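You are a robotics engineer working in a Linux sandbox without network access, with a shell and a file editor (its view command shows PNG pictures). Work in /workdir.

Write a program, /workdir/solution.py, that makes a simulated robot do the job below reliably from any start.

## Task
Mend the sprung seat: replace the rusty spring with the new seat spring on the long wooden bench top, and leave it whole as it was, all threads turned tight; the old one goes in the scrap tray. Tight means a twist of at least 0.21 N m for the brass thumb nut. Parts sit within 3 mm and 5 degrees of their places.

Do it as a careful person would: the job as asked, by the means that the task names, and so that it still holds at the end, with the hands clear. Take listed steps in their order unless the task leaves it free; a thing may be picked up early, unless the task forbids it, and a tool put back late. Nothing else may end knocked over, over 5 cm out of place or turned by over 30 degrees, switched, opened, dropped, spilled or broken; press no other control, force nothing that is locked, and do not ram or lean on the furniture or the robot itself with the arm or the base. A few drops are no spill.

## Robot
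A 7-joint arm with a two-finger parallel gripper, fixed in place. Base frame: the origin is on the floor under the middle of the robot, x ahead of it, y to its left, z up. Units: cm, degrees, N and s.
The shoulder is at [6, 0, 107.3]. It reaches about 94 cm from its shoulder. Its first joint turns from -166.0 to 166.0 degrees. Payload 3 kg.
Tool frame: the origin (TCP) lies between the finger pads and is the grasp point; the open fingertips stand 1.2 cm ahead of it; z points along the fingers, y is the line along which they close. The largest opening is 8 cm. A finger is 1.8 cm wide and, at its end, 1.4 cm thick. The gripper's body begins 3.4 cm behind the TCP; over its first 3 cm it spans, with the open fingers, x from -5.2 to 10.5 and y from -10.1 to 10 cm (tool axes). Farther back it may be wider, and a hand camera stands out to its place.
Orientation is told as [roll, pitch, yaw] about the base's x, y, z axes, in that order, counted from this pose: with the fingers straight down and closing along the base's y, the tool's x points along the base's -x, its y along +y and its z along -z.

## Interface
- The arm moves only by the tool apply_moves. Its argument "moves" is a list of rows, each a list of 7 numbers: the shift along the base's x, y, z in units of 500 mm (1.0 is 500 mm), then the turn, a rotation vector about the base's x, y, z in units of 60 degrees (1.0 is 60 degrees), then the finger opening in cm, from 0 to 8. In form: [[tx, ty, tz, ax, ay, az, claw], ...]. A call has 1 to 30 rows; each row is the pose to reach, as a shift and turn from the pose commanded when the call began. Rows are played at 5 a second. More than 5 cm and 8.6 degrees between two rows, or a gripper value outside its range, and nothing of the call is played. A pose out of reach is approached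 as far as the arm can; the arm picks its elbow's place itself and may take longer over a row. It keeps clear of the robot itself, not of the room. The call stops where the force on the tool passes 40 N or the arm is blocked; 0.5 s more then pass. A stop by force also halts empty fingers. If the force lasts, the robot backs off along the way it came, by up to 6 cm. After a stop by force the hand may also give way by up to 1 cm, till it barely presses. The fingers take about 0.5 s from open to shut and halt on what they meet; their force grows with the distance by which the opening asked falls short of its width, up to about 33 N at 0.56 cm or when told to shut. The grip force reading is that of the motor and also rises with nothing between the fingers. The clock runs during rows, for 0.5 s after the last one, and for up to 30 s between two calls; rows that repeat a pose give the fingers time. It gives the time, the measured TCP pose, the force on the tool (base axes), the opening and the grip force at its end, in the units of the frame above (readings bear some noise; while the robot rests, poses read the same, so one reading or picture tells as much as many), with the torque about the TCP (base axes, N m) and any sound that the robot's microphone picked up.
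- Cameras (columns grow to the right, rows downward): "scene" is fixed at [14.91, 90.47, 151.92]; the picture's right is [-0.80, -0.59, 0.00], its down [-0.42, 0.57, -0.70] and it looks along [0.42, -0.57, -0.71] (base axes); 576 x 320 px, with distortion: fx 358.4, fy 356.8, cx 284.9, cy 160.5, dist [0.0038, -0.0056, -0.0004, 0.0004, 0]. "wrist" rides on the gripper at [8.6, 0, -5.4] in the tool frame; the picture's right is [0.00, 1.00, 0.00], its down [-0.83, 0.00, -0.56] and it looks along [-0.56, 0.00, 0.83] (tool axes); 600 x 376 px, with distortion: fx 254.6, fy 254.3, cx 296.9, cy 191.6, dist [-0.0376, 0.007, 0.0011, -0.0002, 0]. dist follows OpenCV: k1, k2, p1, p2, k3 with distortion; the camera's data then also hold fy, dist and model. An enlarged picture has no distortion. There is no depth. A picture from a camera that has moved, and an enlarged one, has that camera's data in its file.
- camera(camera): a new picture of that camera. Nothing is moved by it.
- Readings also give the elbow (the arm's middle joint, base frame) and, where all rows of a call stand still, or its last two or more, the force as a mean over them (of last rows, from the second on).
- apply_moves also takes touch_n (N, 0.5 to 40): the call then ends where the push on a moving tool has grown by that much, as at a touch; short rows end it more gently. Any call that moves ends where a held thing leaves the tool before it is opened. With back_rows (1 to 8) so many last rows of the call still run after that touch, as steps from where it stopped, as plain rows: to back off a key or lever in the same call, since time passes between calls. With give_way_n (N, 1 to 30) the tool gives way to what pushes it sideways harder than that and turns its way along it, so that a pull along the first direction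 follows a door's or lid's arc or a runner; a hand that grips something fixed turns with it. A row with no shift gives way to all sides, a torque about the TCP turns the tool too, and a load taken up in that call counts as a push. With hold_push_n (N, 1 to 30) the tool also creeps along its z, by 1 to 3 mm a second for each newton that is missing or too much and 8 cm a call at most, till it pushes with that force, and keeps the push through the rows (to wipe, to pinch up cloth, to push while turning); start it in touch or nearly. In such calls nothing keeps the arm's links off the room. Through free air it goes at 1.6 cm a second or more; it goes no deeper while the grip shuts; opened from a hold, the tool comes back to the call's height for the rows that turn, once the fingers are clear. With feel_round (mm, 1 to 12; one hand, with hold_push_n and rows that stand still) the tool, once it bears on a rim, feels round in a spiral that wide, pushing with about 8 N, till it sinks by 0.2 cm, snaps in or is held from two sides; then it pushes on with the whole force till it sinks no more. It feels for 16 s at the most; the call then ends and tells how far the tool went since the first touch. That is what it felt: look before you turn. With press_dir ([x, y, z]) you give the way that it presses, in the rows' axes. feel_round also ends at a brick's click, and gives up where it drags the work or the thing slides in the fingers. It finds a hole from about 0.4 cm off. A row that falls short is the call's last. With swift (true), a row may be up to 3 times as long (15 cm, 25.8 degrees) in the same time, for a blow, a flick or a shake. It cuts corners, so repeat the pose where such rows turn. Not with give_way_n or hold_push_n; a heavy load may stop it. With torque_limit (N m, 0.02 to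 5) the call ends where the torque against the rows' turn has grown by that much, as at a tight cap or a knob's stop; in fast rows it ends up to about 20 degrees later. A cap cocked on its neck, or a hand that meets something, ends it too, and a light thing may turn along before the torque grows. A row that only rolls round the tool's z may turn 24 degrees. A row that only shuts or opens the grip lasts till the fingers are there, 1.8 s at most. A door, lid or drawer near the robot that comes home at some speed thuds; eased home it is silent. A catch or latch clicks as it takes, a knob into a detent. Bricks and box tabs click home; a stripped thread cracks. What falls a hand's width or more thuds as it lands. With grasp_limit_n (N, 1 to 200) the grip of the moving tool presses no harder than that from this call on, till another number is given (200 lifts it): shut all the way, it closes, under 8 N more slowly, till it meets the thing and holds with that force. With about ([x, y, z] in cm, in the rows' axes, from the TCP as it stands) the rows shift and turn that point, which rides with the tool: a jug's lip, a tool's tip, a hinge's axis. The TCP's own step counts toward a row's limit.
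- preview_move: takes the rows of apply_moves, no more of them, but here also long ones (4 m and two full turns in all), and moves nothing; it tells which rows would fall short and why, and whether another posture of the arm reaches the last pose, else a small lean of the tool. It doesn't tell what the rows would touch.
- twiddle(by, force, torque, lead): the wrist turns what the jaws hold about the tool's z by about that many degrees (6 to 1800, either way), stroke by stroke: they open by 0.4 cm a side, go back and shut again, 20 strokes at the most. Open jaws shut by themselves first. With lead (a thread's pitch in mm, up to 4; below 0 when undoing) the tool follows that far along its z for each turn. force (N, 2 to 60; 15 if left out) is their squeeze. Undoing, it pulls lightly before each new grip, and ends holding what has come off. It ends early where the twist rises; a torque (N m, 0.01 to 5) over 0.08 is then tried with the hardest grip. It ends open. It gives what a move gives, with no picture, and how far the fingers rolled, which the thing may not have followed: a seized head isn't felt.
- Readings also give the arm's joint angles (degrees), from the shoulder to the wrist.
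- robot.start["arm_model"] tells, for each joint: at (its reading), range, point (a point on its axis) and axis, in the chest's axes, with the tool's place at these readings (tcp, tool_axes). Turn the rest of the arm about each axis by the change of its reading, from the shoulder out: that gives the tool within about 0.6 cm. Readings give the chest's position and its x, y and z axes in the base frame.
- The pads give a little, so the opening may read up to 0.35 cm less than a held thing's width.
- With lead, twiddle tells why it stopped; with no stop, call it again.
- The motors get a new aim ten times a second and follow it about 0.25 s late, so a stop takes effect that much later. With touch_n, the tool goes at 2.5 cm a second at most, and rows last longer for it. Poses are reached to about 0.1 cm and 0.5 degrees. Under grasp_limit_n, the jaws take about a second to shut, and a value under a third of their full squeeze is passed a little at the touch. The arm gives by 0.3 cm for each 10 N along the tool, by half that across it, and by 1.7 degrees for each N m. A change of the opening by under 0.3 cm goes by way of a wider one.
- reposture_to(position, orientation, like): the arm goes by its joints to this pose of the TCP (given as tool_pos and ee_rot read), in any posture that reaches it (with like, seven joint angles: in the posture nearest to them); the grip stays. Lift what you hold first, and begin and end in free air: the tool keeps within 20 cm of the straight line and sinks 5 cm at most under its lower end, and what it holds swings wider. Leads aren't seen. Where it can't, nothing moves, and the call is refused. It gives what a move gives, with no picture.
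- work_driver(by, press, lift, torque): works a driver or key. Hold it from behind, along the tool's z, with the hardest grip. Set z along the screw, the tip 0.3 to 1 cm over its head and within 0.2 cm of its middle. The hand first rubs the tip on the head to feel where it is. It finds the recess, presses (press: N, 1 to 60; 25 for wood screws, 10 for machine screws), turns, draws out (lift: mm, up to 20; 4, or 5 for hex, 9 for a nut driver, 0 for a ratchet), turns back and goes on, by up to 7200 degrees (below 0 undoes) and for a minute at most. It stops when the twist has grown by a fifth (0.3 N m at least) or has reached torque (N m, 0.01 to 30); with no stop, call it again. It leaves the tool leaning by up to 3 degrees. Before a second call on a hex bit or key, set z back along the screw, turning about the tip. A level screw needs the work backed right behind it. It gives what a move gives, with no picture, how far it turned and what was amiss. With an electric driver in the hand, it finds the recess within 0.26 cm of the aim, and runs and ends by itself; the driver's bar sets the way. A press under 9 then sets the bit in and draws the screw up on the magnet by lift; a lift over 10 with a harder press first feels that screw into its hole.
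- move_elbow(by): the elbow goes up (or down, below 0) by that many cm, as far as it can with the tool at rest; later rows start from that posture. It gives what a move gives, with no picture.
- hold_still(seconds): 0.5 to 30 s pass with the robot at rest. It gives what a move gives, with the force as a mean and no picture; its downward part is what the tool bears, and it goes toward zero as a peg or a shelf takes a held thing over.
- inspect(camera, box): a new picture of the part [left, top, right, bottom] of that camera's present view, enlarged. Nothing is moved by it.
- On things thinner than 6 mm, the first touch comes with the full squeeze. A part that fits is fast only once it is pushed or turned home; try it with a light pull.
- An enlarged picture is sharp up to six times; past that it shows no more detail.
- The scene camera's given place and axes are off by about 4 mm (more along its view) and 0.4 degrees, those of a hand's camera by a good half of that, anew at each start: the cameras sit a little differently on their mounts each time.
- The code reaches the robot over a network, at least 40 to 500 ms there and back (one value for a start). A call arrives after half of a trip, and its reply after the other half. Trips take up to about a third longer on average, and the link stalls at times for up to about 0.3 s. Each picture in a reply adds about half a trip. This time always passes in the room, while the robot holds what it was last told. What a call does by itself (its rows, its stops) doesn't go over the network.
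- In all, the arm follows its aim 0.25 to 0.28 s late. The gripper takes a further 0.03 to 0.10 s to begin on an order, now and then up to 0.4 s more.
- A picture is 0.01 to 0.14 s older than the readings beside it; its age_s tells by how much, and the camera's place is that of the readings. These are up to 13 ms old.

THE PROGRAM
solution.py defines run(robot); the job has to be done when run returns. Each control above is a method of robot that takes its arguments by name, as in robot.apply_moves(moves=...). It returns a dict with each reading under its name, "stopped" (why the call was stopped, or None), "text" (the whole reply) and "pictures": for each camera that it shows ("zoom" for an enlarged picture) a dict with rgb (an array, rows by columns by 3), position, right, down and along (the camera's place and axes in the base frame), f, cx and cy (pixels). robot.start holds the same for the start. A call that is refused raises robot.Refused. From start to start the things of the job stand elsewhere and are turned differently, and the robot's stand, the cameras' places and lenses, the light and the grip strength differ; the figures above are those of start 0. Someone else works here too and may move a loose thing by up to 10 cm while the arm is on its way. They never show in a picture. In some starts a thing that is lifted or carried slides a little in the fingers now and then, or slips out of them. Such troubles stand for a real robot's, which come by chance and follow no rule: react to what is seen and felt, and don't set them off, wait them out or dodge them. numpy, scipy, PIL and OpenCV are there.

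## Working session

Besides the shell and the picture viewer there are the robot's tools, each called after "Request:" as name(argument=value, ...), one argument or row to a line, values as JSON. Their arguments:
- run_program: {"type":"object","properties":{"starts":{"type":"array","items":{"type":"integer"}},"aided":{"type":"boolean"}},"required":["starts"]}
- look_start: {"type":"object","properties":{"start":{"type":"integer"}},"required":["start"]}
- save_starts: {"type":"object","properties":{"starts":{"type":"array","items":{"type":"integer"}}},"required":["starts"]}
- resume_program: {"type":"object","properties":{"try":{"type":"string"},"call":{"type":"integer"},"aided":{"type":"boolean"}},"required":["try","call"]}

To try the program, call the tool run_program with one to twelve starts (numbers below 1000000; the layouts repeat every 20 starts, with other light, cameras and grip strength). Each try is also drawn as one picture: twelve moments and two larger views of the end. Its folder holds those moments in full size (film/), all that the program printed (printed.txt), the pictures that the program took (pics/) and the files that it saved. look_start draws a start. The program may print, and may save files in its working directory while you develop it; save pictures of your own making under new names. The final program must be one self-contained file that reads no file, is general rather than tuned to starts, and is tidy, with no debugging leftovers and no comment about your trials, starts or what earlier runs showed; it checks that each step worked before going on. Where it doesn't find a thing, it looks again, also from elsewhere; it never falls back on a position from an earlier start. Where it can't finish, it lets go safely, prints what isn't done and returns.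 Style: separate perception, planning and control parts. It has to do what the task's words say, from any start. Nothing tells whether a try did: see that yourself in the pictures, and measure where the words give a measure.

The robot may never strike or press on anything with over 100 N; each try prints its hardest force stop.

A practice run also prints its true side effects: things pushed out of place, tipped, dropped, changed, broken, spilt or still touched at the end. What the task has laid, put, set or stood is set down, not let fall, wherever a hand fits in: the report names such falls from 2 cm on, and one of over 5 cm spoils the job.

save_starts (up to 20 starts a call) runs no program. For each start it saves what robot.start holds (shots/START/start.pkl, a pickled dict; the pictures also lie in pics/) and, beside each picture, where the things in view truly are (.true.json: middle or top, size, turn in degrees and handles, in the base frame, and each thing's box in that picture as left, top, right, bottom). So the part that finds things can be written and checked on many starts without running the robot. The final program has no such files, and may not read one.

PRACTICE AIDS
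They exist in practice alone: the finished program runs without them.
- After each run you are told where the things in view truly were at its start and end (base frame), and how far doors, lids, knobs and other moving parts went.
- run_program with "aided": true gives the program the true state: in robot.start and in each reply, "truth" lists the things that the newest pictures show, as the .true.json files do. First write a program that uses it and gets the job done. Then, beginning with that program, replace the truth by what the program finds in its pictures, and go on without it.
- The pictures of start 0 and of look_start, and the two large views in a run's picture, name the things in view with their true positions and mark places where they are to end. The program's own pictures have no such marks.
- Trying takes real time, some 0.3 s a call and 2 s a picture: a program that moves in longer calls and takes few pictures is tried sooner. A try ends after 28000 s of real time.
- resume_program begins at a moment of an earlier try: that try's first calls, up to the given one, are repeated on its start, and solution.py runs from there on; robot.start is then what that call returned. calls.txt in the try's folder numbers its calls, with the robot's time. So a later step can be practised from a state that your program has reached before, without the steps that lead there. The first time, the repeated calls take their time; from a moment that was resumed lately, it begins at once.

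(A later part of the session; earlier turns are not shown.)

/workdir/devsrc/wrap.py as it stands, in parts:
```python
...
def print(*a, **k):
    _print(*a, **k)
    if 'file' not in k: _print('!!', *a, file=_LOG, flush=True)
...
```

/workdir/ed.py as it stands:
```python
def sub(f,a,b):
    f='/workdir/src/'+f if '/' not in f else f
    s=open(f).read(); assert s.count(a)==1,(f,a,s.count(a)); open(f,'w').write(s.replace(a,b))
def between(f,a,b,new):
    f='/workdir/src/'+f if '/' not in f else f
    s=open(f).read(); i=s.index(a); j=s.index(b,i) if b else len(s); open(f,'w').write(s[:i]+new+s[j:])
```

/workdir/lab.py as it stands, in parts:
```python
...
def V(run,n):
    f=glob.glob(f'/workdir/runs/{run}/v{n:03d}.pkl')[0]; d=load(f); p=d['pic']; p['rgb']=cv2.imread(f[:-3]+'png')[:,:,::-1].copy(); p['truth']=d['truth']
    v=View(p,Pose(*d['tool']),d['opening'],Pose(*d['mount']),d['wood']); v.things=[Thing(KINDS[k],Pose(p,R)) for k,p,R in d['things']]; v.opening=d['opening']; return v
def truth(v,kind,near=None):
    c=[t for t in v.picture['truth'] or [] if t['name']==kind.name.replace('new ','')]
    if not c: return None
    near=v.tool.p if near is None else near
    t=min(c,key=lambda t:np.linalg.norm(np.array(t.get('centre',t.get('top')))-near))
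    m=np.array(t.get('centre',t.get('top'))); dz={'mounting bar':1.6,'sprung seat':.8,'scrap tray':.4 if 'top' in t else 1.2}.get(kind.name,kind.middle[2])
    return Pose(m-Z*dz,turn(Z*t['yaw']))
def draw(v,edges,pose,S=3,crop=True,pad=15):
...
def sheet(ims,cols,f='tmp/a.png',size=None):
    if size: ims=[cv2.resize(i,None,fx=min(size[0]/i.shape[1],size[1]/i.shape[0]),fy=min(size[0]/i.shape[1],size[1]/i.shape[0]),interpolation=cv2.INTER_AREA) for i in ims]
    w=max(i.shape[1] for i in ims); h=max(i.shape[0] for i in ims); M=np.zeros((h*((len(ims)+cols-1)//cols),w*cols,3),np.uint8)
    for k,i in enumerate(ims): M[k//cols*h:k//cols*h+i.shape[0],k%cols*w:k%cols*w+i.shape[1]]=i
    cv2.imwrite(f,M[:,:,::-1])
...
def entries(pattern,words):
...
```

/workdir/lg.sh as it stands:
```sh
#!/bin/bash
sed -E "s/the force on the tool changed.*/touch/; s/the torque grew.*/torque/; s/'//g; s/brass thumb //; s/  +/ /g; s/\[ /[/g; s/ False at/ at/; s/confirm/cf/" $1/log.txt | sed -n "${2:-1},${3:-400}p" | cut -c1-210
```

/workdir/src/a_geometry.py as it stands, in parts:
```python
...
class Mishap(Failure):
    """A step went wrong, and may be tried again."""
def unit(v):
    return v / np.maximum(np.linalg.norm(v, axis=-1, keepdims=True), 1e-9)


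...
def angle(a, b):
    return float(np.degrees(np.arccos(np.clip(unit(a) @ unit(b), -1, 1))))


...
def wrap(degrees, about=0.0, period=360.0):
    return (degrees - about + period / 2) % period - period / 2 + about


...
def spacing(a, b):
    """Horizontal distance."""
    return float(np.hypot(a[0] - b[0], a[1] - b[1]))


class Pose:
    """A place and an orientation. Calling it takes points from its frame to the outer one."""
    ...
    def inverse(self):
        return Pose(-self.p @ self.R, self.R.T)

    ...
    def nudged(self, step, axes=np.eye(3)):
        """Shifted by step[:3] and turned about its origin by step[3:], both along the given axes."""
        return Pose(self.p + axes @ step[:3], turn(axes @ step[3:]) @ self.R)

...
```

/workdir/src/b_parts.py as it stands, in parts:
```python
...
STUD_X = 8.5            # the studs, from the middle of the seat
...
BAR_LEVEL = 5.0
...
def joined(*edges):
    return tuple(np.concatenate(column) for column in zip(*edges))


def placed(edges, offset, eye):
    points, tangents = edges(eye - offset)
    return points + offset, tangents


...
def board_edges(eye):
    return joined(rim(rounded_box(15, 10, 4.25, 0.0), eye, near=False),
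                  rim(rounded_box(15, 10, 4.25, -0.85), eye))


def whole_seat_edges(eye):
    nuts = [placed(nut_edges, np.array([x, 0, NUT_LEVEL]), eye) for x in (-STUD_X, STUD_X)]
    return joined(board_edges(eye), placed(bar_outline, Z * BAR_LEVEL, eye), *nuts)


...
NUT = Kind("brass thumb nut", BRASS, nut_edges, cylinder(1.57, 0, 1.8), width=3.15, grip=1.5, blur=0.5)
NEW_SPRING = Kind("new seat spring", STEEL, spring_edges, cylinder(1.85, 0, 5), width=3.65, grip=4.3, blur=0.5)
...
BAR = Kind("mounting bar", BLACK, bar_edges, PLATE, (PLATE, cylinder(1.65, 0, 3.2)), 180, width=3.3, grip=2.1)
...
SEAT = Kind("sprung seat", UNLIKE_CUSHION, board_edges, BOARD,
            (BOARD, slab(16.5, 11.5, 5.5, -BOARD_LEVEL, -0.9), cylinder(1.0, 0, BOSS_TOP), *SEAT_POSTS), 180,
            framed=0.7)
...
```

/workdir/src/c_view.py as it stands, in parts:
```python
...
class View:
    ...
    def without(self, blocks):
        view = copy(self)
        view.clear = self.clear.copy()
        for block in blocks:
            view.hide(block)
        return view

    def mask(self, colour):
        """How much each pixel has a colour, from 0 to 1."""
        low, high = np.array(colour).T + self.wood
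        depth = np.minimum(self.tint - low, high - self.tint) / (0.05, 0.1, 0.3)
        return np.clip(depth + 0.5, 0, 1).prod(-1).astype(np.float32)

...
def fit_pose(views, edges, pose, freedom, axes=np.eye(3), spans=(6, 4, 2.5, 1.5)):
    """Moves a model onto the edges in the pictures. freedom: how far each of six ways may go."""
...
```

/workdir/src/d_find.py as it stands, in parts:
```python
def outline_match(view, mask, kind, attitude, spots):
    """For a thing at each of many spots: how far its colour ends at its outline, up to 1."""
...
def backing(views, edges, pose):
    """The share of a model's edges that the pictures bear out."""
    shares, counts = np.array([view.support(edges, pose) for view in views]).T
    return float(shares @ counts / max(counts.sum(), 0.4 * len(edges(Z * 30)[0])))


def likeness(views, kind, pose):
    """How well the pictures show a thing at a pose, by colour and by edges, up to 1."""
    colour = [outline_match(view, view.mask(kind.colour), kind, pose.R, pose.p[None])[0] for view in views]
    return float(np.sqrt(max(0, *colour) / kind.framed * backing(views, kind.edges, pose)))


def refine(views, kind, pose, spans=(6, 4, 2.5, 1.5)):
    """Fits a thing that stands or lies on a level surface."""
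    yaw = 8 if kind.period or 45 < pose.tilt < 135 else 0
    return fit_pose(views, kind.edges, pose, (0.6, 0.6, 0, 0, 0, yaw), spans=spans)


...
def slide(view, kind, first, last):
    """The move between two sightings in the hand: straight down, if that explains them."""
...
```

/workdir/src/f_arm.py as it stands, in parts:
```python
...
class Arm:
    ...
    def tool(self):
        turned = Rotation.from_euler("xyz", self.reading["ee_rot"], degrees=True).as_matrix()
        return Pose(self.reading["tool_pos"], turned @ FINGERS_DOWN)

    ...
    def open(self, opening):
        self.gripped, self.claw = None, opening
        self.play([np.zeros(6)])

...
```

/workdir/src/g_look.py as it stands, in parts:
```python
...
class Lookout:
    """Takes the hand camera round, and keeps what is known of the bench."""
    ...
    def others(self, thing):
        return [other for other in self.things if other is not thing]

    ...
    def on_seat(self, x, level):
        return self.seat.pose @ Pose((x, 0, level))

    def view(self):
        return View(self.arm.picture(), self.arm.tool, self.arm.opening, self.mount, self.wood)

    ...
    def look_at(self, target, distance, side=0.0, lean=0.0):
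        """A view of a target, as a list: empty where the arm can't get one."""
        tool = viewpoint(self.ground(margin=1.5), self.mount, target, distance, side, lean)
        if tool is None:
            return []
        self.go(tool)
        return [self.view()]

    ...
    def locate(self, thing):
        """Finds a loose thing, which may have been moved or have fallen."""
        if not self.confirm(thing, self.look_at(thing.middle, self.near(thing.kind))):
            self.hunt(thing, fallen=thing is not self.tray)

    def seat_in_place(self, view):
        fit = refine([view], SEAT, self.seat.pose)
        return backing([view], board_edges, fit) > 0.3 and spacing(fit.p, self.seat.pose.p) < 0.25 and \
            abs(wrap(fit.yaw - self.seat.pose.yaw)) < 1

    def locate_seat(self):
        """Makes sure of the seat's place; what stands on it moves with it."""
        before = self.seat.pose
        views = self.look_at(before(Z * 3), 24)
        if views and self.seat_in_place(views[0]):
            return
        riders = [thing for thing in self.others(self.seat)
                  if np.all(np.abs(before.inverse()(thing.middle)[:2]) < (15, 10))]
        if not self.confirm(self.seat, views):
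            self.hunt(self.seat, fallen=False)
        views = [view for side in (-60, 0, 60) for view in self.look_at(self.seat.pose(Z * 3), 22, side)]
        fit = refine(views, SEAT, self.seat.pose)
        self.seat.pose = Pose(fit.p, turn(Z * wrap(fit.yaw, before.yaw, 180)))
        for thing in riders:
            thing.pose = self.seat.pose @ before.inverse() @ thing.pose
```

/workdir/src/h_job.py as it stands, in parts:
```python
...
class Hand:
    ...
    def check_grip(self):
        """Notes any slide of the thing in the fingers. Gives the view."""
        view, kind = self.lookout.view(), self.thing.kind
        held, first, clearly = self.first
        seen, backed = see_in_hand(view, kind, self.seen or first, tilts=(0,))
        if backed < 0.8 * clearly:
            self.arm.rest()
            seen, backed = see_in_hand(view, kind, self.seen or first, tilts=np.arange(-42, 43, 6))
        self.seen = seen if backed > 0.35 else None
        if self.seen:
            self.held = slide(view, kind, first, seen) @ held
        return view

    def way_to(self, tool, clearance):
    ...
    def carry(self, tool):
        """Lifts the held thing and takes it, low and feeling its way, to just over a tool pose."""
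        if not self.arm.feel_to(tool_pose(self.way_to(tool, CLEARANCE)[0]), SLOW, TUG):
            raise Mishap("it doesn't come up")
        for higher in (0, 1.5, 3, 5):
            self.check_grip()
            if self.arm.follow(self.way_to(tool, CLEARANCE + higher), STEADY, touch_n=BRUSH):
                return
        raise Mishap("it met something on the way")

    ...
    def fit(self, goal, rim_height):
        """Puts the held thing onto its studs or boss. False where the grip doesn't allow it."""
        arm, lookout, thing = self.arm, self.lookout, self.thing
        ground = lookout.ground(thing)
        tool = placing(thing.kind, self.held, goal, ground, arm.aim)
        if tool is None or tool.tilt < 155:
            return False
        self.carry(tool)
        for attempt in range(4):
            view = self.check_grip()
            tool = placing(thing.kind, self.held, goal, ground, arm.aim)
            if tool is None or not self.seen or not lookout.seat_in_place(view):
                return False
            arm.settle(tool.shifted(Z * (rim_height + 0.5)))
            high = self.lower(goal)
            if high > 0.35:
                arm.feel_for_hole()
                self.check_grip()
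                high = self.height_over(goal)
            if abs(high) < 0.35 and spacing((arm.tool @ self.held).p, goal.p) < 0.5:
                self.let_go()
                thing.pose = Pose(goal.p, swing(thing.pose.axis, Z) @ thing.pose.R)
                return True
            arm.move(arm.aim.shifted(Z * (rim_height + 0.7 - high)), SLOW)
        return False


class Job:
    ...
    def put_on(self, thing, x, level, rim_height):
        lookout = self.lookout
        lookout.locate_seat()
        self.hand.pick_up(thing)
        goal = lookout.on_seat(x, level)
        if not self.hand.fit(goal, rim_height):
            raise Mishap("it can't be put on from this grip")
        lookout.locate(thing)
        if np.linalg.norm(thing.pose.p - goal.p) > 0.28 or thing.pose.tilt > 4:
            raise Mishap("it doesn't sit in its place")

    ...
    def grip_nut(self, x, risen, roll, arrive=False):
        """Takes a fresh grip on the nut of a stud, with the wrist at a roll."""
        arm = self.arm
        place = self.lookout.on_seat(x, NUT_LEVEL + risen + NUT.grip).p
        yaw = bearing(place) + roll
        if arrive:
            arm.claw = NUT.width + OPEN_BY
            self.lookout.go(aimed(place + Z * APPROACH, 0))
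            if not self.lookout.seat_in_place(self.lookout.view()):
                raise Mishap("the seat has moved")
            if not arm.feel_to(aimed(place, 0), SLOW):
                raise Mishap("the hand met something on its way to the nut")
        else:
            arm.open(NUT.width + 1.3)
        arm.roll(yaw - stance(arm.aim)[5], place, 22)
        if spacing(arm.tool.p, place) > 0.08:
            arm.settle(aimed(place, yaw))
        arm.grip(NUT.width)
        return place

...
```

View /workdir/tmp/a.png

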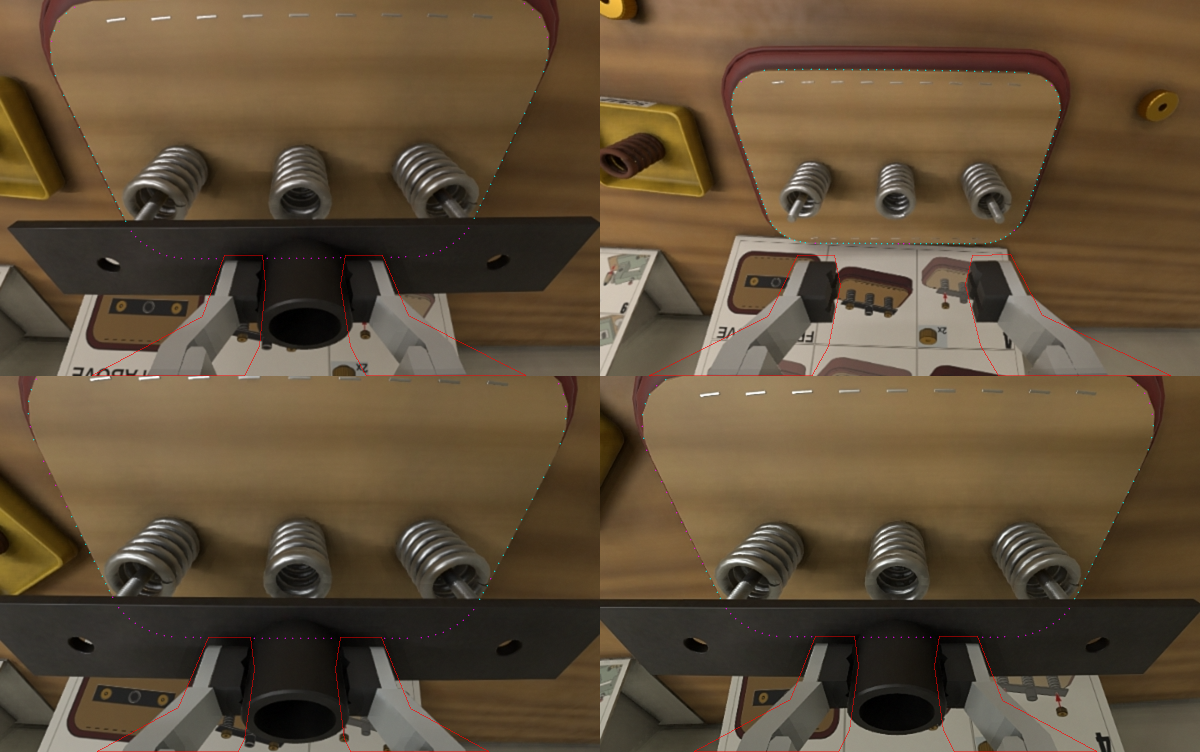

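```bash
cd /workdir; r=$(grep -l "0.02 0.69" runs/021_*/log.txt); echo $r; ./lg.sh $(dirname $r) | grep -B12 -A10 "0.02 0.69"; cat > /tmp/e1.py <<'EOF'
import sys; sys.path.insert(0,'/workdir')
from ed import *
sub('b_parts.py','''def whole_seat_edges(eye):''','''def bare_seat_edges(eye):
    return joined(board_edges(eye), *[placed(spring_edges, X * x, eye) for x in (-STUD_X, STUD_X)])


def whole_seat_edges(eye):''')
between('g_look.py','    def seat_in_place(','    def locate_seat(','''    def seat_in_place(self, view):
        views = [view.without(thing.pose(block) for thing in self.others(self.seat) for block in thing.kind.solids)]
        pose = self.seat.pose
        fit = fit_pose(views, bare_seat_edges, pose, (0.6, 0.6, 0, 0, 0, 8))
        return backing(views, bare_seat_edges, fit) > 0.3 and spacing(fit.p, pose.p) < 0.25 and abs(wrap(fit.yaw - pose.yaw)) < 1

''')
sub('h_job.py','''            self.held = slide(view, kind, first, seen) @ held
''','''            self.held = slide(view, kind, first, seen) @ held
        self.thing.pose = view.tool @ self.held
''')
EOF
python /tmp/e1.py; cat > t27.py <<'EOF'
# seat_in_place on all views near the seat, true and displaced
from lab import *
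from collections import defaultdict
R=defaultdict(list)
def outlook(v):
    L=Lookout.__new__(Lookout); L.things=v.things; L.seat=v.things[0]; return L
def test(v,pose):
    vs=[v.without(t.pose(b) for t in v.things[1:] for b in t.kind.solids)]
    fit=fit_pose(vs,bare_seat_edges,pose,(.6,.6,0,0,0,8)); return backing(vs,bare_seat_edges,fit),spacing(fit.p,pose.p),abs(wrap(fit.yaw-pose.yaw))
rng=np.random.default_rng(0)
for d in sorted(glob.glob('runs/'+sys.argv[1])):
    run=d[5:]; log=open(d+'/log.txt').read(); said={int(m[1]):m[2] for m in re.finditer(r'v(\d+) (take|grip|confirm)',log)}
    held={n:k for r,n,w,k,l in entries(run,('grip',))}
    for n in range(14,len(glob.glob(d+'/v*.pkl'))+1):
        if said.get(n,'grip')!='grip': continue
        v=V(run,n); S=v.things[0].pose; T=truth(v,SEAT)
        if T is None or spacing(T.p,S.p)>.2 or np.linalg.norm(v.camera.p-S.p)>35: continue
        q=S.inverse()(v.tool.p)
        if n in held:
            k=held[n]
            if abs(q[1])>1.5 or abs(q[0])>10 or q[2]<{NUT:9,BAR:9.5}.get(k,6): continue
            me=min([t for t in v.things if t.kind is k],key=lambda t:t.pose.p[2]) ; tt=truth(v,k)
            if tt is None: continue
            me.pose=tt; key='held '+k.name
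        else: key='close' if q[2]<16 else 'far'
        a=test(v,S); b=test(v,S.nudged(np.array([*unit(rng.normal(size=2))*rng.uniform(.5,6),0,0,0,0])))
        R[key].append((*a,b[0] if b[1]<.25 and b[2]<1 else 0))
        if a[0]<.4 or a[1]>.2 or a[2]>.8: print(run,n,key,np.round(a,2))
for k,a in R.items():
    a=np.array(a); print(k,len(a),'backing',np.percentile(a[:,0],(0,5,50)),'shift',a[:,1].max().round(2),'yaw',a[:,2].max().round(2),'wrong',np.sort(a[:,3])[-3:])
EOF
time python t27.py '0[12][19]_*'
```

```text
runs/021_start42/log.txt
 573.4 v84 grip [0.01 -0.01 -0.01] 0.0 0.84 at[45.11 1.12 75.62] tilt0/0 err[0.01 0.02 0.02] dyaw0.3
 573.4 lowered 0.02 off [-0.05 -0. 0.03]
 576.3 v85 cf mounting bar True 0.83 at[45.11 1.14 75.6 ] tilt0/0 err[0.01 0.04 -0. ] dyaw0.2
 581.2 v87 cf mounting bar True 0.86 at[45.1 1.17 75.6 ] tilt0/0 err[0. 0.07 -0. ] dyaw0.3
 582.9 v88 cf mounting bar False 0.00 
!! put the bar back: it is no longer where it was
 589.3 v90 cf mounting bar False 0.00 
 594.1 v92 cf mounting bar True 0.83 at[35.29 -0.33 75.6 ] tilt0/0 err[-0.01 -0.03 -0. ] dyaw0.4
 599.4 v93 cf mounting bar True 0.87 at[35.28 -0.34 75.6 ] tilt0/0 err[-0.02 -0.04 -0. ] dyaw0.5
 603.9 v94 take mounting bar held [0.02 -0. 2.08] op 3.26 stance [-0. 0. -87.] free [0.06 0. -0.04] 0.0 0.85 at[35.28 -0.4 75.6 ] tilt0/0 err[-0.02 -0. -0. ] dyaw0.5
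 607.7 v95 grip [0.01 -0.01 -0. ] -0.0 0.94 at[35.28 -0.3 81.83] tilt0/0 err[-0.02 -0.1 0.03] dyaw0.5
 623.3 v96 grip [-0.02 -0. 0.01] 0.0 0.78 at[63.14 11.1 89.85] tilt0/0 err[0.04 0. -0.05] dyaw-0.2
 623.3 v96 SEAT NOT IN PLACE [0.02 0.69 0. ] 0.6331783820912287
!! put the bar back: it cant be put on from this grip
 624.9 v97 grip [-0. 0. 0.] -0.0 0.79 at[63.26 11.09 89.9 ] tilt0/0 err[-0.04 0.09 -0. ] dyaw-0.2
 640.7 v98 grip [0. 0. -0.] 0.0 0.77 at[42.92 -6.86 77.14] tilt0/0 err[0.02 0.04 0.04] dyaw-0.3
 643.6 move {touch_n: 6.0} [43.21, -6.95, 76.07] [-0.1, -0.1, 87.9] F [-3.3, -0.5, 7.0] T 0.01 op 3.26 row 10: touch
 644.8 move {touch_n: 6.0} [43.18, -6.97, 76.07] [-0.1, -0.1, 87.9] F [-0.6, 0.3, -2.9] T 0.01 op 3.26 row 3: touch
 644.8 v99 grip [0.05 0. -0.03] -0.0 0.82 at[43.19 -6.98 75.57] tilt0/0 err[-0.01 0.02 -0.03] dyaw-0.2
 644.8 lowered -0.05 off [0.03 -0.1 -0.02]
 647.8 v100 cf mounting bar True 0.73 at[43.17 -7.03 75.6 ] tilt0/0 err[-0.03 -0.03 -0. ] dyaw-0.3
!! Stopped: it went wrong again and again. Not done: put the bar back; screw the first nut on; screw the second nut on; tighten the first nut; tighten the second nut; check the work.
 649.7 endTraceback (most recent call last):
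  File "/workdir/t27.py", line 12, in <module>
    run=d[5:]; log=open(d+'/log.txt').read(); said={int(m[1]):m[2] for m in re.finditer(r'v(\d+) (take|grip|confirm)',log)}
                   ~~~~^^^^^^^^^^^^^^
FileNotFoundError: [Errno 2] No such file or directory: 'runs/011_start1/log.txt'

real	0m0.534s
user	0m0.648s
sys	0m0.069s
```

```bash
cd /workdir; time python t27.py '021_*'; python t27.py '019_*'
```

```text
021_start14 20 close [0.35 0.18 0.11]
021_start14 22 held brass thumb nut [0.26 0.09 0.41]
021_start14 77 close [0.19 0.1  0.36]
021_start16 15 held brass thumb nut [0.35 0.12 0.08]
021_start16 20 close [0.39 0.06 0.42]
021_start16 22 held brass thumb nut [0.33 0.08 0.71]
021_start29 22 held brass thumb nut [0.34 0.09 0.67]
021_start33 20 close [0.38 0.01 0.68]
021_start33 22 held brass thumb nut [0.33 0.02 0.79]
021_start35 15 held brass thumb nut [0.29 0.15 0.17]
021_start35 20 close [0.37 0.04 0.  ]
021_start35 22 held brass thumb nut [0.33 0.08 0.01]
021_start35 72 close [0.05 0.03 0.65]
021_start40 15 held brass thumb nut [0.4  0.11 0.53]
021_start41 15 held brass thumb nut [0.31 0.18 0.09]
021_start41 20 close [0.35 0.12 0.43]
021_start41 22 held brass thumb nut [0.26 0.12 0.37]
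021_start42 15 held brass thumb nut [0.34 0.13 0.03]
021_start42 20 close [0.38 0.1  0.15]
021_start42 22 held brass thumb nut [0.29 0.06 0.94]
021_start43 15 held brass thumb nut [0.31 0.18 0.13]
021_start43 22 held brass thumb nut [0.3  0.06 0.7 ]
021_start43 111 held brass thumb nut [0.35 0.05 0.25]
021_start43 116 close [0.38 0.09 0.04]
021_start43 123 held brass thumb nut [0.33 0.07 0.14]
021_start43 126 close [0.38 0.07 0.04]
021_start43 127 close [0.34 0.11 0.08]
021_start44 15 held brass thumb nut [0.29 0.15 0.12]
021_start44 22 held brass thumb nut [0.39 0.02 0.04]
021_start44 97 close [0.12 0.23 1.26]
021_start45 15 held brass thumb nut [0.34 0.08 0.31]
021_start45 22 held brass thumb nut [0.37 0.03 0.01]
held brass thumb nut 26 backing [0.26 0.27 0.34] shift 0.18 yaw 0.94 wrong [0.09 0.1  0.1 ]
far 106 backing [0.48 0.49 0.59] shift 0.17 yaw 0.52 wrong [0.21 0.24 0.27]
close 23 backing [0.05 0.13 0.39] shift 0.23 yaw 1.26 wrong [0.   0.   0.06]
held mounting bar 141 backing [0.4  0.46 0.58] shift 0.11 yaw 0.76 wrong [0.34 0.37 0.38]
held rusty spring 12 backing [0.49 0.51 0.57] shift 0.09 yaw 0.2 wrong [0.14 0.17 0.2 ]
held new seat spring 12 backing [0.45 0.46 0.56] shift 0.09 yaw 0.31 wrong [0.1  0.16 0.16]
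019_start10 15 held brass thumb nut [0.29 0.23 0.11]
019_start10 22 held brass thumb nut [0.4  0.07 0.04]
019_start10 66 held brass thumb nut [0.29 0.25 0.07]
019_start10 70 close [0.38 0.08 0.69]
019_start10 71 close [0.27 0.1  0.33]
019_start10 78 held brass thumb nut [0.39 0.09 0.11]
019_start17 15 held brass thumb nut [0.37 0.04 0.54]
019_start17 75 held brass thumb nut [0.33 0.06 0.22]
019_start17 80 close [0.27 0.07 0.26]
019_start17 87 held brass thumb nut [0.36 0.06 0.07]
019_start23 15 held brass thumb nut [0.31 0.14 0.02]
019_start23 22 held brass thumb nut [0.27 0.06 0.64]
019_start23 66 held brass thumb nut [0.32 0.1  0.21]
019_start23 71 close [0.37 0.12 0.38]
019_start23 78 held brass thumb nut [0.31 0.05 0.14]
019_start23 82 close [0.32 0.06 0.41]
019_start23 83 close [0.37 0.19 0.26]
019_start23 87 close [0.39 0.06 0.26]
019_start26 15 far [0.56 0.31 0.09]
019_start26 23 held brass thumb nut [0.33 0.19 0.04]
019_start26 28 close [0.38 0.08 0.08]
019_start26 30 held brass thumb nut [0.35 0.04 0.81]
019_start26 74 held brass thumb nut [0.39 0.24 0.17]
019_start26 79 close [0.34 0.07 0.38]
019_start26 86 held brass thumb nut [0.34 0.06 0.22]
019_start26 90 close [0.39 0.09 0.12]
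019_start26 91 close [0.34 0.03 0.52]
019_start29 22 held brass thumb nut [0.34 0.04 0.73]
019_start31 20 close [0.31 0.11 0.58]
019_start31 22 held brass thumb nut [0.25 0.1  0.48]
019_start31 71 close [0.36 0.12 0.12]
019_start31 78 held brass thumb nut [0.23 0.09 0.4 ]
019_start31 82 close [0.31 0.02 0.32]
019_start31 83 close [0.35 0.01 0.39]
019_start31 88 close [0.31 0.07 0.25]
019_start33 15 held brass thumb nut [0.36 0.16 0.09]
019_start33 22 held brass thumb nut [0.31 0.05 0.69]
019_start34 22 held brass thumb nut [0.29 0.08 0.64]
019_start34 70 close [0.38 0.23 0.07]
019_start34 71 close [0.38 0.03 0.04]
019_start34 78 held brass thumb nut [0.32 0.05 0.04]
019_start34 81 close [0.37 0.04 0.03]
019_start34 82 close [0.33 0.06 0.13]
019_start34 83 close [0.42 0.07 0.83]
019_start34 87 close [0.39 0.04 0.52]
019_start35 14 held brass thumb nut [0.32 0.14 0.19]
019_start35 21 held brass thumb nut [0.34 0.03 0.12]
019_start36 17 held brass thumb nut [0.36 0.16 0.09]
019_start36 22 close [0.36 0.03 0.44]
019_start36 24 held brass thumb nut [0.31 0.1  0.68]
019_start36 32 held mounting bar [0.56 0.08 1.04]
019_start36 51 far [0.28 0.33 1.8 ]
019_start36 73 held brass thumb nut [0.37 0.19 0.08]
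019_start36 76 close [0.39 0.18 0.07]
019_start36 78 close [0.36 0.02 0.16]
019_start36 85 held brass thumb nut [0.3  0.12 0.63]
019_start36 88 close [0.39 0.08 0.41]
019_start36 89 close [0.31 0.08 0.6 ]
019_start36 92 close [0.4  0.15 0.02]
019_start36 94 close [0.39 0.08 0.46]
019_start39 22 held brass thumb nut [0.35 0.05 0.55]
019_start39 70 close [0.4  0.14 0.29]
019_start39 71 close [0.34 0.08 0.07]
019_start39 78 held brass thumb nut [0.35 0.11 0.42]
019_start39 81 close [0.4  0.06 0.28]
019_start39 82 close [0.34 0.04 0.12]
019_start7 14 far [0.56 0.33 0.04]
019_start7 22 held brass thumb nut [0.39 0.06 0.47]
019_start7 27 far [0.43 0.24 0.44]
019_start7 80 held brass thumb nut [0.38 0.11 0.53]
019_start7 92 held brass thumb nut [0.38 0.05 0.36]
019_start7 96 close [0.37 0.07 0.66]
019_start7 97 close [0.38 0.2  0.75]
held brass thumb nut 42 backing [0.23 0.27 0.35] shift 0.25 yaw 0.81 wrong [0.18 0.23 0.23]
far 118 backing [0.28 0.55 0.62] shift 0.33 yaw 1.8 wrong [0.33 0.34 0.4 ]
close 87 backing [0.27 0.31 0.42] shift 0.23 yaw 0.83 wrong [0.13 0.14 0.22]
held mounting bar 21 backing [0.5  0.51 0.57] shift 0.11 yaw 1.04 wrong [0.16 0.2  0.21]
held rusty spring 12 backing [0.48 0.49 0.57] shift 0.1 yaw 0.44 wrong [0.16 0.16 0.18]
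held new seat spring 12 backing [0.46 0.47 0.55] shift 0.11 yaw 0.34 wrong [0.15 0.16 0.17]
real	0m33.864s
user	0m33.361s
sys	0m0.688s
```

```bash
cd /workdir; sed -i 's/bare_seat_edges/board_edges/g' t27.py; time python t27.py '021_*'; python t27.py '019_*'
```

```text
021_start14 94 held mounting bar [0.4  0.06 0.35]
021_start16 49 held new seat spring [0.35 0.03 0.22]
021_start29 107 held mounting bar [0.3  0.1  0.18]
021_start35 72 close [0.14 0.03 0.65]
021_start41 22 held brass thumb nut [0.32 0.05 0.26]
021_start44 97 close [0.35 0.23 1.26]
held brass thumb nut 26 backing [0.32 0.46 0.66] shift 0.12 yaw 0.59 wrong [0.04 0.13 0.22]
far 106 backing [0.67 0.74 0.88] shift 0.11 yaw 0.44 wrong [0.32 0.4  0.42]
close 23 backing [0.14 0.37 0.71] shift 0.23 yaw 1.26 wrong [0.06 0.07 0.16]
held mounting bar 141 backing [0.3  0.45 0.7 ] shift 0.13 yaw 0.53 wrong [0.09 0.09 0.17]
held rusty spring 12 backing [0.55 0.55 0.73] shift 0.09 yaw 0.2 wrong [0.13 0.19 0.19]
held new seat spring 12 backing [0.35 0.38 0.6 ] shift 0.07 yaw 0.44 wrong [0.  0.  0.1]
019_start23 49 held new seat spring [0.49 0.1  0.91]
019_start26 15 far [0.66 0.32 0.01]
019_start36 32 held mounting bar [0.25 0.05 0.1 ]
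019_start7 14 far [0.68 0.34 0.14]
held brass thumb nut 42 backing [0.41 0.49 0.69] shift 0.16 yaw 0.43 wrong [0.04 0.07 0.31]
far 118 backing [0.48 0.77 0.87] shift 0.34 yaw 0.45 wrong [0.48 0.48 0.58]
close 87 backing [0.54 0.58 0.77] shift 0.14 yaw 0.42 wrong [0.21 0.21 0.23]
held mounting bar 21 backing [0.25 0.42 0.74] shift 0.16 yaw 0.62 wrong [0.   0.   0.05]
held rusty spring 12 backing [0.59 0.63 0.72] shift 0.11 yaw 0.26 wrong [0.   0.06 0.26]
held new seat spring 12 backing [0.44 0.44 0.54] shift 0.12 yaw 0.91 wrong [0. 0. 0.]
real	0m23.542s
user	0m22.972s
sys	0m0.760s
```

```bash
cd /workdir; cat > t26.py <<'EOF'
from lab import *
ims=[]
for run,n,k in(('021_start16',49,NEW_SPRING),('021_start29',107,BAR),('021_start41',22,NUT),('019_start36',32,BAR),('019_start26',15,None),('021_start14',94,BAR)):
    v=V(run,n); T=v.things[0].pose; print(T.p,T.yaw,truth(v,SEAT).p,truth(v,SEAT).yaw)
    if k: min([t for t in v.things if t.kind is k],key=lambda t:t.pose.p[2]).pose=truth(v,k)
    v=v.without(t.pose(b) for t in v.things[1:] for b in t.kind.solids)
    ims+=[draw(v,board_edges,T,4,crop=False)]
sheet(ims,2,size=(750,470))
EOF
python t26.py; ./lg.sh runs/019_start26 1 22 | tail -12
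```

```text
[60.27 34.8  79.53] -88.57859888671288 [60.3 34.8 79.6] -88.0
[60.05  3.59 79.54] -87.0376087581567 [60.   3.6 79.6] -87.0
[60.36  9.47 79.67] -86.03480731833818 [60.4  9.5 79.6] -86.0
[60.23 34.84 79.54] -88.4740709406379 [60.2 34.8 79.6] -88.0
[61.07 10.91 79.52] -93.43645183982494 [61.1 10.9 79.6] -94.0
[65.29 19.69 79.55] -78.83204986437255 [65.3 19.7 79.6] -79.0
 204.4 v24 grip [-0.99 0. -0.78] [-1.01 22.37 0.22] 0.85 True at[40.42 16.94 77.14] tilt22/0 err[1.32 -0.06 0.64]
 208.7 move {touch_n: 6.0} [39.04, 16.91, 75.44] [0.0, -0.1, 0.1] F [-1.1, -0.5, 0.5] T 0.01 op 3.09 row 11: touch
 210.1 move {touch_n: 6.0} [39.04, 16.9, 75.44] [0.0, -0.1, 0.1] F [-0.7, -0.7, -0.1] T 0.0 op 3.09 row 3: touch
 210.1 v25 grip [0.92 -0. 0.84] [0.47 -22.23 -0.1 ] 0.84 True at[39.13 16.88 74.75] tilt1/0 err[0.03 -0.02 -0.15]
 210.1 lowered -0.09 off [0.06 -0.02 -0.07]
 214.4 v26 cf nut True 0.68 at[39.07 16.9 74.82] tilt0/0 err[-0.03 0. -0.08]
 214.4 == take the second nut off
 317.6 v29 take nut held [-0.04 0. 1.49] op 3.03 stance [0. -0. -0.] free [0.1 -0.01 -0.05] [0.09 0.77 -0. ] 0.84 at[60.6 2.44 86.67] tilt0/0 err[0. 0.04 -0.03]
 322.6 v30 grip [-0.13 -0.01 0.11] [-0.1 0.38 0. ] 0.83 at[60.62 2.49 89.16] tilt0/0 err[-0.08 -0.01 -0.04]
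 337.9 v31 grip [-0.2 -0.01 0.15] [0.05 0.35 -0. ] 0.76 at[67.33 -19.09 76.3 ] tilt0/0 err[0.23 0.01 -0.2 ]
 341.8 move {touch_n: 6.0} [67.12, -19.08, 75.43] [0.0, -0.1, 0.0] F [0.0, 0.6, 0.2] T 0.03 op 3.03 row 11: touch
 343.5 move {touch_n: 6.0} [67.11, -19.08, 75.43] [0.0, -0.1, 0.0] F [-0.5, 0.0, 0.6] T -0.01 op 3.03 row 4: touch
```

View /workdir/tmp/a.png

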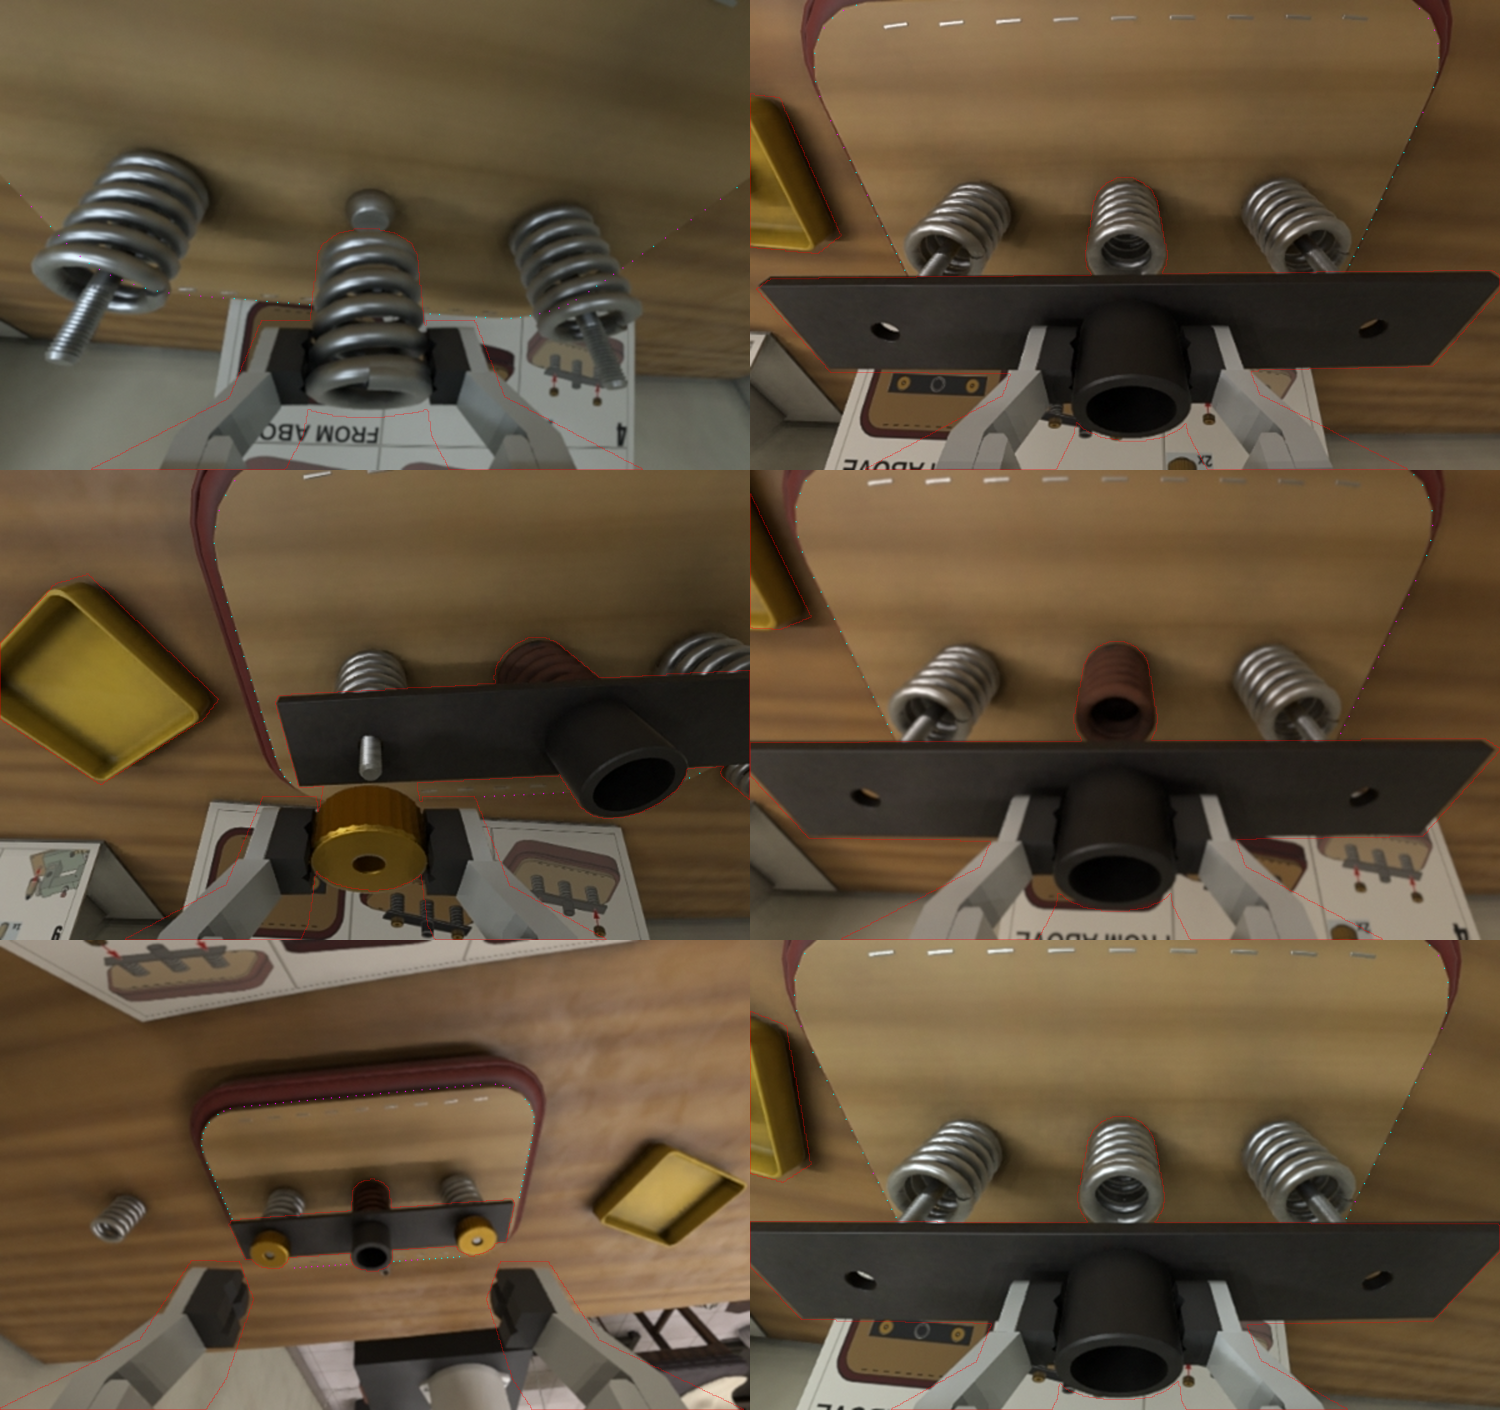

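```bash
cd /workdir; cat > t27.py <<'EOF'
# landmarks on all views near the seat, true and displaced
from lab import *
from collections import defaultdict
R=defaultdict(list)
def test(v,pose,S):
    bar=v.things[1]; on=np.linalg.norm(bar.pose.p-S(Z*BAR_LEVEL))<.5
    marks=[(BAR,pose@Pose(Z*BAR_LEVEL))] if on else [(NEW_SPRING,pose@Pose(X*x)) for x in(-STUD_X,STUD_X)]
    vv=v.without(t.pose(b) for t in v.things[1:] if not(on and t is bar) and t.pose.p[2]>S.p[2]+.5 for b in t.kind.solids)
    return max(outline_match(vv,vv.mask(k.colour),k,p.R,p.p[None])[0] for k,p in marks),max(likeness([vv],k,p) for k,p in marks)
rng=np.random.default_rng(0)
for d in sorted(glob.glob('runs/021_*')+glob.glob('runs/019_*')):
    run=d[5:]; log=open(d+'/log.txt').read(); said={int(m[1]):m[2] for m in re.finditer(r'v(\d+) (take|grip|confirm)',log)}
    held={n:k for r,n,w,k,l in entries(run,('grip',))}
    for n in range(14,len(glob.glob(d+'/v*.pkl'))+1):
        if said.get(n,'grip')!='grip': continue
        v=V(run,n); S=v.things[0].pose; T=truth(v,SEAT)
        if T is None or spacing(T.p,S.p)>.2 or np.linalg.norm(v.camera.p-S.p)>35 or len(v.things)<7: continue
        q=S.inverse()(v.tool.p)
        if n in held:
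            k=held[n]
            if abs(q[1])>1.5 or abs(q[0])>10 or q[2]<{NUT:9,BAR:9.5}.get(k,6): continue
            tt=truth(v,k)
            if tt is None: continue
            me=min([t for t in v.things if t.kind is k],key=lambda t:spacing(t.pose.p,tt.p) if n<40 else t.pose.p[2])
            me.pose=tt; key='held '+k.name
        else: key='close' if q[2]<16 else 'far'
        a=test(v,S,S); b=test(v,S.nudged(np.array([*unit(rng.normal(size=2))*rng.uniform(1,8),0,0,0,rng.normal()*10])),S)
        R[key].append((*a,*b))
        if a[0]<.4: print(run,n,key,np.round(a,2))
for k,a in R.items():
    a=np.array(a); print(k,len(a),'colour',np.percentile(a[:,0],(0,5,50)),'like',np.percentile(a[:,1],(0,5,50)),'wrong',np.percentile(a[:,2],(50,90,100)),np.percentile(a[:,3],(50,90,100)))
EOF
time python t27.py
```

```text
019_start10 15 held brass thumb nut [0.3  0.35]
019_start10 66 held brass thumb nut [0.27 0.17]
019_start10 70 close [0.18 0.25]
019_start10 82 close [0.38 0.57]
019_start17 15 held brass thumb nut [0.24 0.39]
019_start17 75 held brass thumb nut [0.19 0.19]
019_start23 71 close [0.28 0.42]
019_start23 72 far [0.23 0.43]
019_start23 73 far [0.3  0.49]
019_start23 82 close [0.39 0.58]
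019_start23 84 far [0.02 0.14]
019_start23 86 far [0.09 0.27]
019_start23 90 far [0.12 0.32]
019_start23 91 far [0.1  0.29]
019_start26 20 far [0.29 0.48]
019_start26 27 far [0.38 0.54]
019_start26 68 far [0.34 0.51]
019_start26 79 close [0.2  0.42]
019_start26 80 far [0.19 0.4 ]
019_start26 81 far [0.31 0.51]
019_start26 91 close [0.18 0.32]
019_start26 93 far [0.15 0.35]
019_start26 95 far [0.24 0.45]
019_start26 99 far [0.12 0.32]
019_start26 100 far [-0.07  0.  ]
019_start31 22 held brass thumb nut [0.3  0.46]
019_start31 71 close [0.25 0.22]
019_start31 72 far [0.33 0.52]
019_start31 78 held brass thumb nut [0.32 0.34]
019_start31 83 close [0.31 0.41]
019_start31 85 far [0.22 0.43]
019_start31 92 far [0.11 0.3 ]
019_start34 22 held brass thumb nut [0.31 0.45]
019_start34 71 close [0.26 0.32]
019_start34 72 far [0.35 0.44]
019_start34 73 far [0.31 0.34]
019_start34 78 held brass thumb nut [0.32 0.32]
019_start34 82 close [0.1  0.29]
019_start34 84 far [0.32 0.54]
019_start34 86 far [0.27 0.5 ]
019_start34 90 far [0.27 0.5 ]
019_start34 91 far [0.31 0.51]
019_start35 14 held brass thumb nut [0.25 0.45]
019_start36 78 close [0.4  0.58]
019_start36 79 far [0.31 0.49]
019_start36 89 close [0.13 0.22]
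019_start36 91 far [0.31 0.48]
019_start36 97 far [0.31 0.44]
019_start36 98 far [0.28 0.43]
019_start39 71 close [0.22 0.31]
019_start39 82 close [0.09 0.12]
019_start39 84 far [0.36 0.39]
019_start39 86 far [0.32 0.37]
019_start39 91 far [0.34 0.26]
019_start7 22 held brass thumb nut [0.19 0.34]
019_start7 80 held brass thumb nut [0.17 0.36]
019_start7 85 close [0.39 0.41]
019_start7 86 far [0.37 0.54]
019_start7 87 far [0.31 0.42]
019_start7 98 far [0.29 0.41]
019_start7 100 far [0.29 0.47]
019_start7 104 far [0.26 0.46]
019_start7 105 far [0.13 0.31]
021_start14 22 held brass thumb nut [0.31 0.42]
021_start14 77 close [0. 0.]
021_start35 15 held brass thumb nut [0.25 0.4 ]
021_start35 72 close [0. 0.]
021_start40 15 held brass thumb nut [0.16 0.25]
021_start41 22 held brass thumb nut [0.33 0.44]
021_start42 96 held mounting bar [0. 0.]
021_start42 97 held mounting bar [0. 0.]
021_start43 19 far [0.34 0.52]
021_start43 116 close [0.24 0.24]
021_start43 117 far [0.25 0.46]
021_start43 118 far [0.21 0.43]
021_start43 127 close [0.2  0.39]
021_start43 129 far [0.07 0.24]
021_start43 131 far [0.14 0.34]
021_start43 135 far [0.02 0.13]
021_start43 136 far [-0.14  0.  ]
021_start44 15 held brass thumb nut [0.2  0.39]
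021_start44 97 close [0. 0.]
021_start45 15 held brass thumb nut [0.19 0.36]
021_start48 15 held brass thumb nut [0.22 0.3 ]
held brass thumb nut 68 colour [0.16 0.19 0.59] like [0.17 0.28 0.57] wrong [0.03 0.41 0.72] [0.02 0.17 0.36]
far 221 colour [-0.14  0.14  0.91] like [0.   0.32 0.63] wrong [0.01 0.28 0.81] [0.01 0.18 0.52]
close 110 colour [0.   0.15 0.66] like [0.   0.22 0.58] wrong [0.   0.35 0.57] [0.   0.15 0.2 ]
held mounting bar 162 colour [0.   0.97 0.99] like [0.   0.51 0.68] wrong [0.02 0.22 0.88] [0.03 0.19 0.59]
held rusty spring 24 colour [0.71 0.74 0.81] like [0.43 0.46 0.57] wrong [0.06 0.23 0.42] [0.06 0.19 0.26]
held new seat spring 24 colour [0.76 0.81 0.89] like [0.49 0.52 0.63] wrong [0.01 0.17 0.23] [0.01 0.11 0.17]
real	1m9.801s
user	1m1.010s
sys	0m8.921s
```

```bash
cd /workdir; cat > /tmp/e1.py <<'EOF'
import sys; sys.path.insert(0,'/workdir')
from ed import *
between('b_parts.py','def bare_seat_edges','def whole_seat_edges','')
between('g_look.py','    def seat_in_place(','        riders = ','''    def seat_in_place(self, view):
        views = [view.without(thing.pose(block) for thing in self.others(self.seat) for block in thing.kind.solids)]
        pose = self.seat.pose
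        fit = refine(views, SEAT, pose)
        return backing(views, board_edges, fit) > 0.45 and spacing(fit.p, pose.p) < 0.25 and abs(wrap(fit.yaw - pose.yaw)) < 1

    def locate_seat(self):
        """Makes sure of the seat's place; what stands on it moves with it."""
        before = self.seat.pose
        views = self.look_at(before(Z * 3), 24)
        if views and self.seat_in_place(views[0]):
            return
''')
sub('h_job.py','''        self.thing.pose = view.tool @ self.held
''','')
sub('h_job.py','''        """Notes any slide of the thing in the fingers. Gives the view."""''','''        """Notes any slide of the thing in the fingers."""''')
sub('h_job.py','''            self.held = slide(view, kind, first, seen) @ held
        return view
''','''            self.held = slide(view, kind, first, seen) @ held
''')
sub('h_job.py','''            view = self.check_grip()
''','''            self.check_grip()
''')
sub('h_job.py','if tool is None or not self.seen or not lookout.seat_in_place(view):','if tool is None or not self.seen:')
sub('h_job.py','''            if not self.lookout.seat_in_place(self.lookout.view()):
                raise Mishap("the seat has moved")
''','')
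sub('h_job.py','''        goal = lookout.on_seat(x, level)
        if not self.hand.fit(goal, rim_height):
            raise Mishap("it can't be put on from this grip")
        lookout.locate(thing)
        if np.linalg.norm(thing.pose.p - goal.p) > 0.28''','''        if not self.hand.fit(lookout.on_seat(x, level), rim_height):
            raise Mishap("it can't be put on from this grip")
        lookout.locate_seat()
        lookout.locate(thing)
        if np.linalg.norm(thing.pose.p - lookout.on_seat(x, level).p) > 0.28''')
EOF
python /tmp/e1.py; cat > t27.py <<'EOF'
# standard seat views: margins
from lab import *
A=[]
for d in sorted(glob.glob('runs/021_*')+glob.glob('runs/019_*')):
    run=d[5:]; log=open(d+'/log.txt').read(); said={int(m[1]):m[2] for m in re.finditer(r'v(\d+) (take|grip|confirm)',log)}
    for n in range(14,len(glob.glob(d+'/v*.pkl'))+1):
        if n in said: continue
        v=V(run,n); S=v.things[0].pose; T=truth(v,SEAT)
        if T is None or spacing(T.p,S.p)>.2 or len(v.things)<7: continue
        w=S(Z*3)-v.camera.p
        if angle(w,v.camera.axis)>3 or np.linalg.norm(w)<23.5: continue
        vs=[v.without(t.pose(b) for t in v.things[1:] for b in t.kind.solids)]; fit=refine(vs,SEAT,S)
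        whole=all(spacing(t.pose.p,S.p)<9 for t in v.things[1:4])
        a=(np.linalg.norm(w),backing(vs,board_edges,fit),spacing(fit.p,S.p),abs(wrap(fit.yaw-S.yaw)),likeness([v],SEAT,refine([v],SEAT,S)),backing([v],whole_seat_edges,S) if whole else 1)
        A.append(a)
        if a[1]<.55 or a[2]>.2 or a[4]<.6 or a[5]<.55: print(run,n,np.round(a,2))
print(len(A)); print(np.percentile(A,(0,5,50,100),axis=0))
EOF
time python t27.py
```

```text
019_start31 19 [24.04  0.85  0.06  0.03  0.56  1.  ]
019_start31 60 [24.06  0.83  0.03  0.08  0.51  1.  ]
019_start31 61 [24.07  0.81  0.04  0.08  0.51  1.  ]
019_start31 72 [23.91  0.85  0.05  0.16  0.5   1.  ]
019_start31 73 [23.91  0.87  0.05  0.05  0.52  1.  ]
019_start31 85 [24.04  0.84  0.04  0.16  0.49  0.72]
019_start31 87 [23.91  0.86  0.03  0.12  0.51  0.71]
019_start31 91 [23.95  0.84  0.04  0.15  0.52  0.68]
019_start33 19 [24.19  0.77  0.09  0.25  0.59  1.  ]
019_start34 73 [24.06  0.78  0.09  0.26  0.6   1.  ]
019_start39 19 [24.19  0.85  0.08  0.18  0.56  1.  ]
019_start39 60 [23.92  0.84  0.02  0.05  0.56  1.  ]
019_start39 61 [23.91  0.84  0.02  0.05  0.55  1.  ]
019_start39 73 [24.06  0.93  0.04  0.08  0.59  1.  ]
019_start39 84 [24.31  0.92  0.04  0.11  0.6   0.7 ]
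021_start33 19 [24.    0.77  0.11  0.34  0.58  1.  ]
021_start33 44 [24.19  0.75  0.08  0.28  0.59  1.  ]
021_start33 52 [24.06  0.74  0.06  0.25  0.59  1.  ]
021_start33 72 [23.88  0.74  0.03  0.25  0.57  1.  ]
021_start42 19 [24.06  0.67  0.02  0.26  0.6   1.  ]
218
[[23.71  0.67  0.    0.    0.49  0.6 ]
 [23.84  0.74  0.01  0.01  0.57  0.71]
 [24.01  0.88  0.04  0.14  0.71  1.  ]
 [30.28  0.97  0.14  0.44  0.87  1.  ]]
real	0m17.810s
user	0m17.269s
sys	0m0.663s
```

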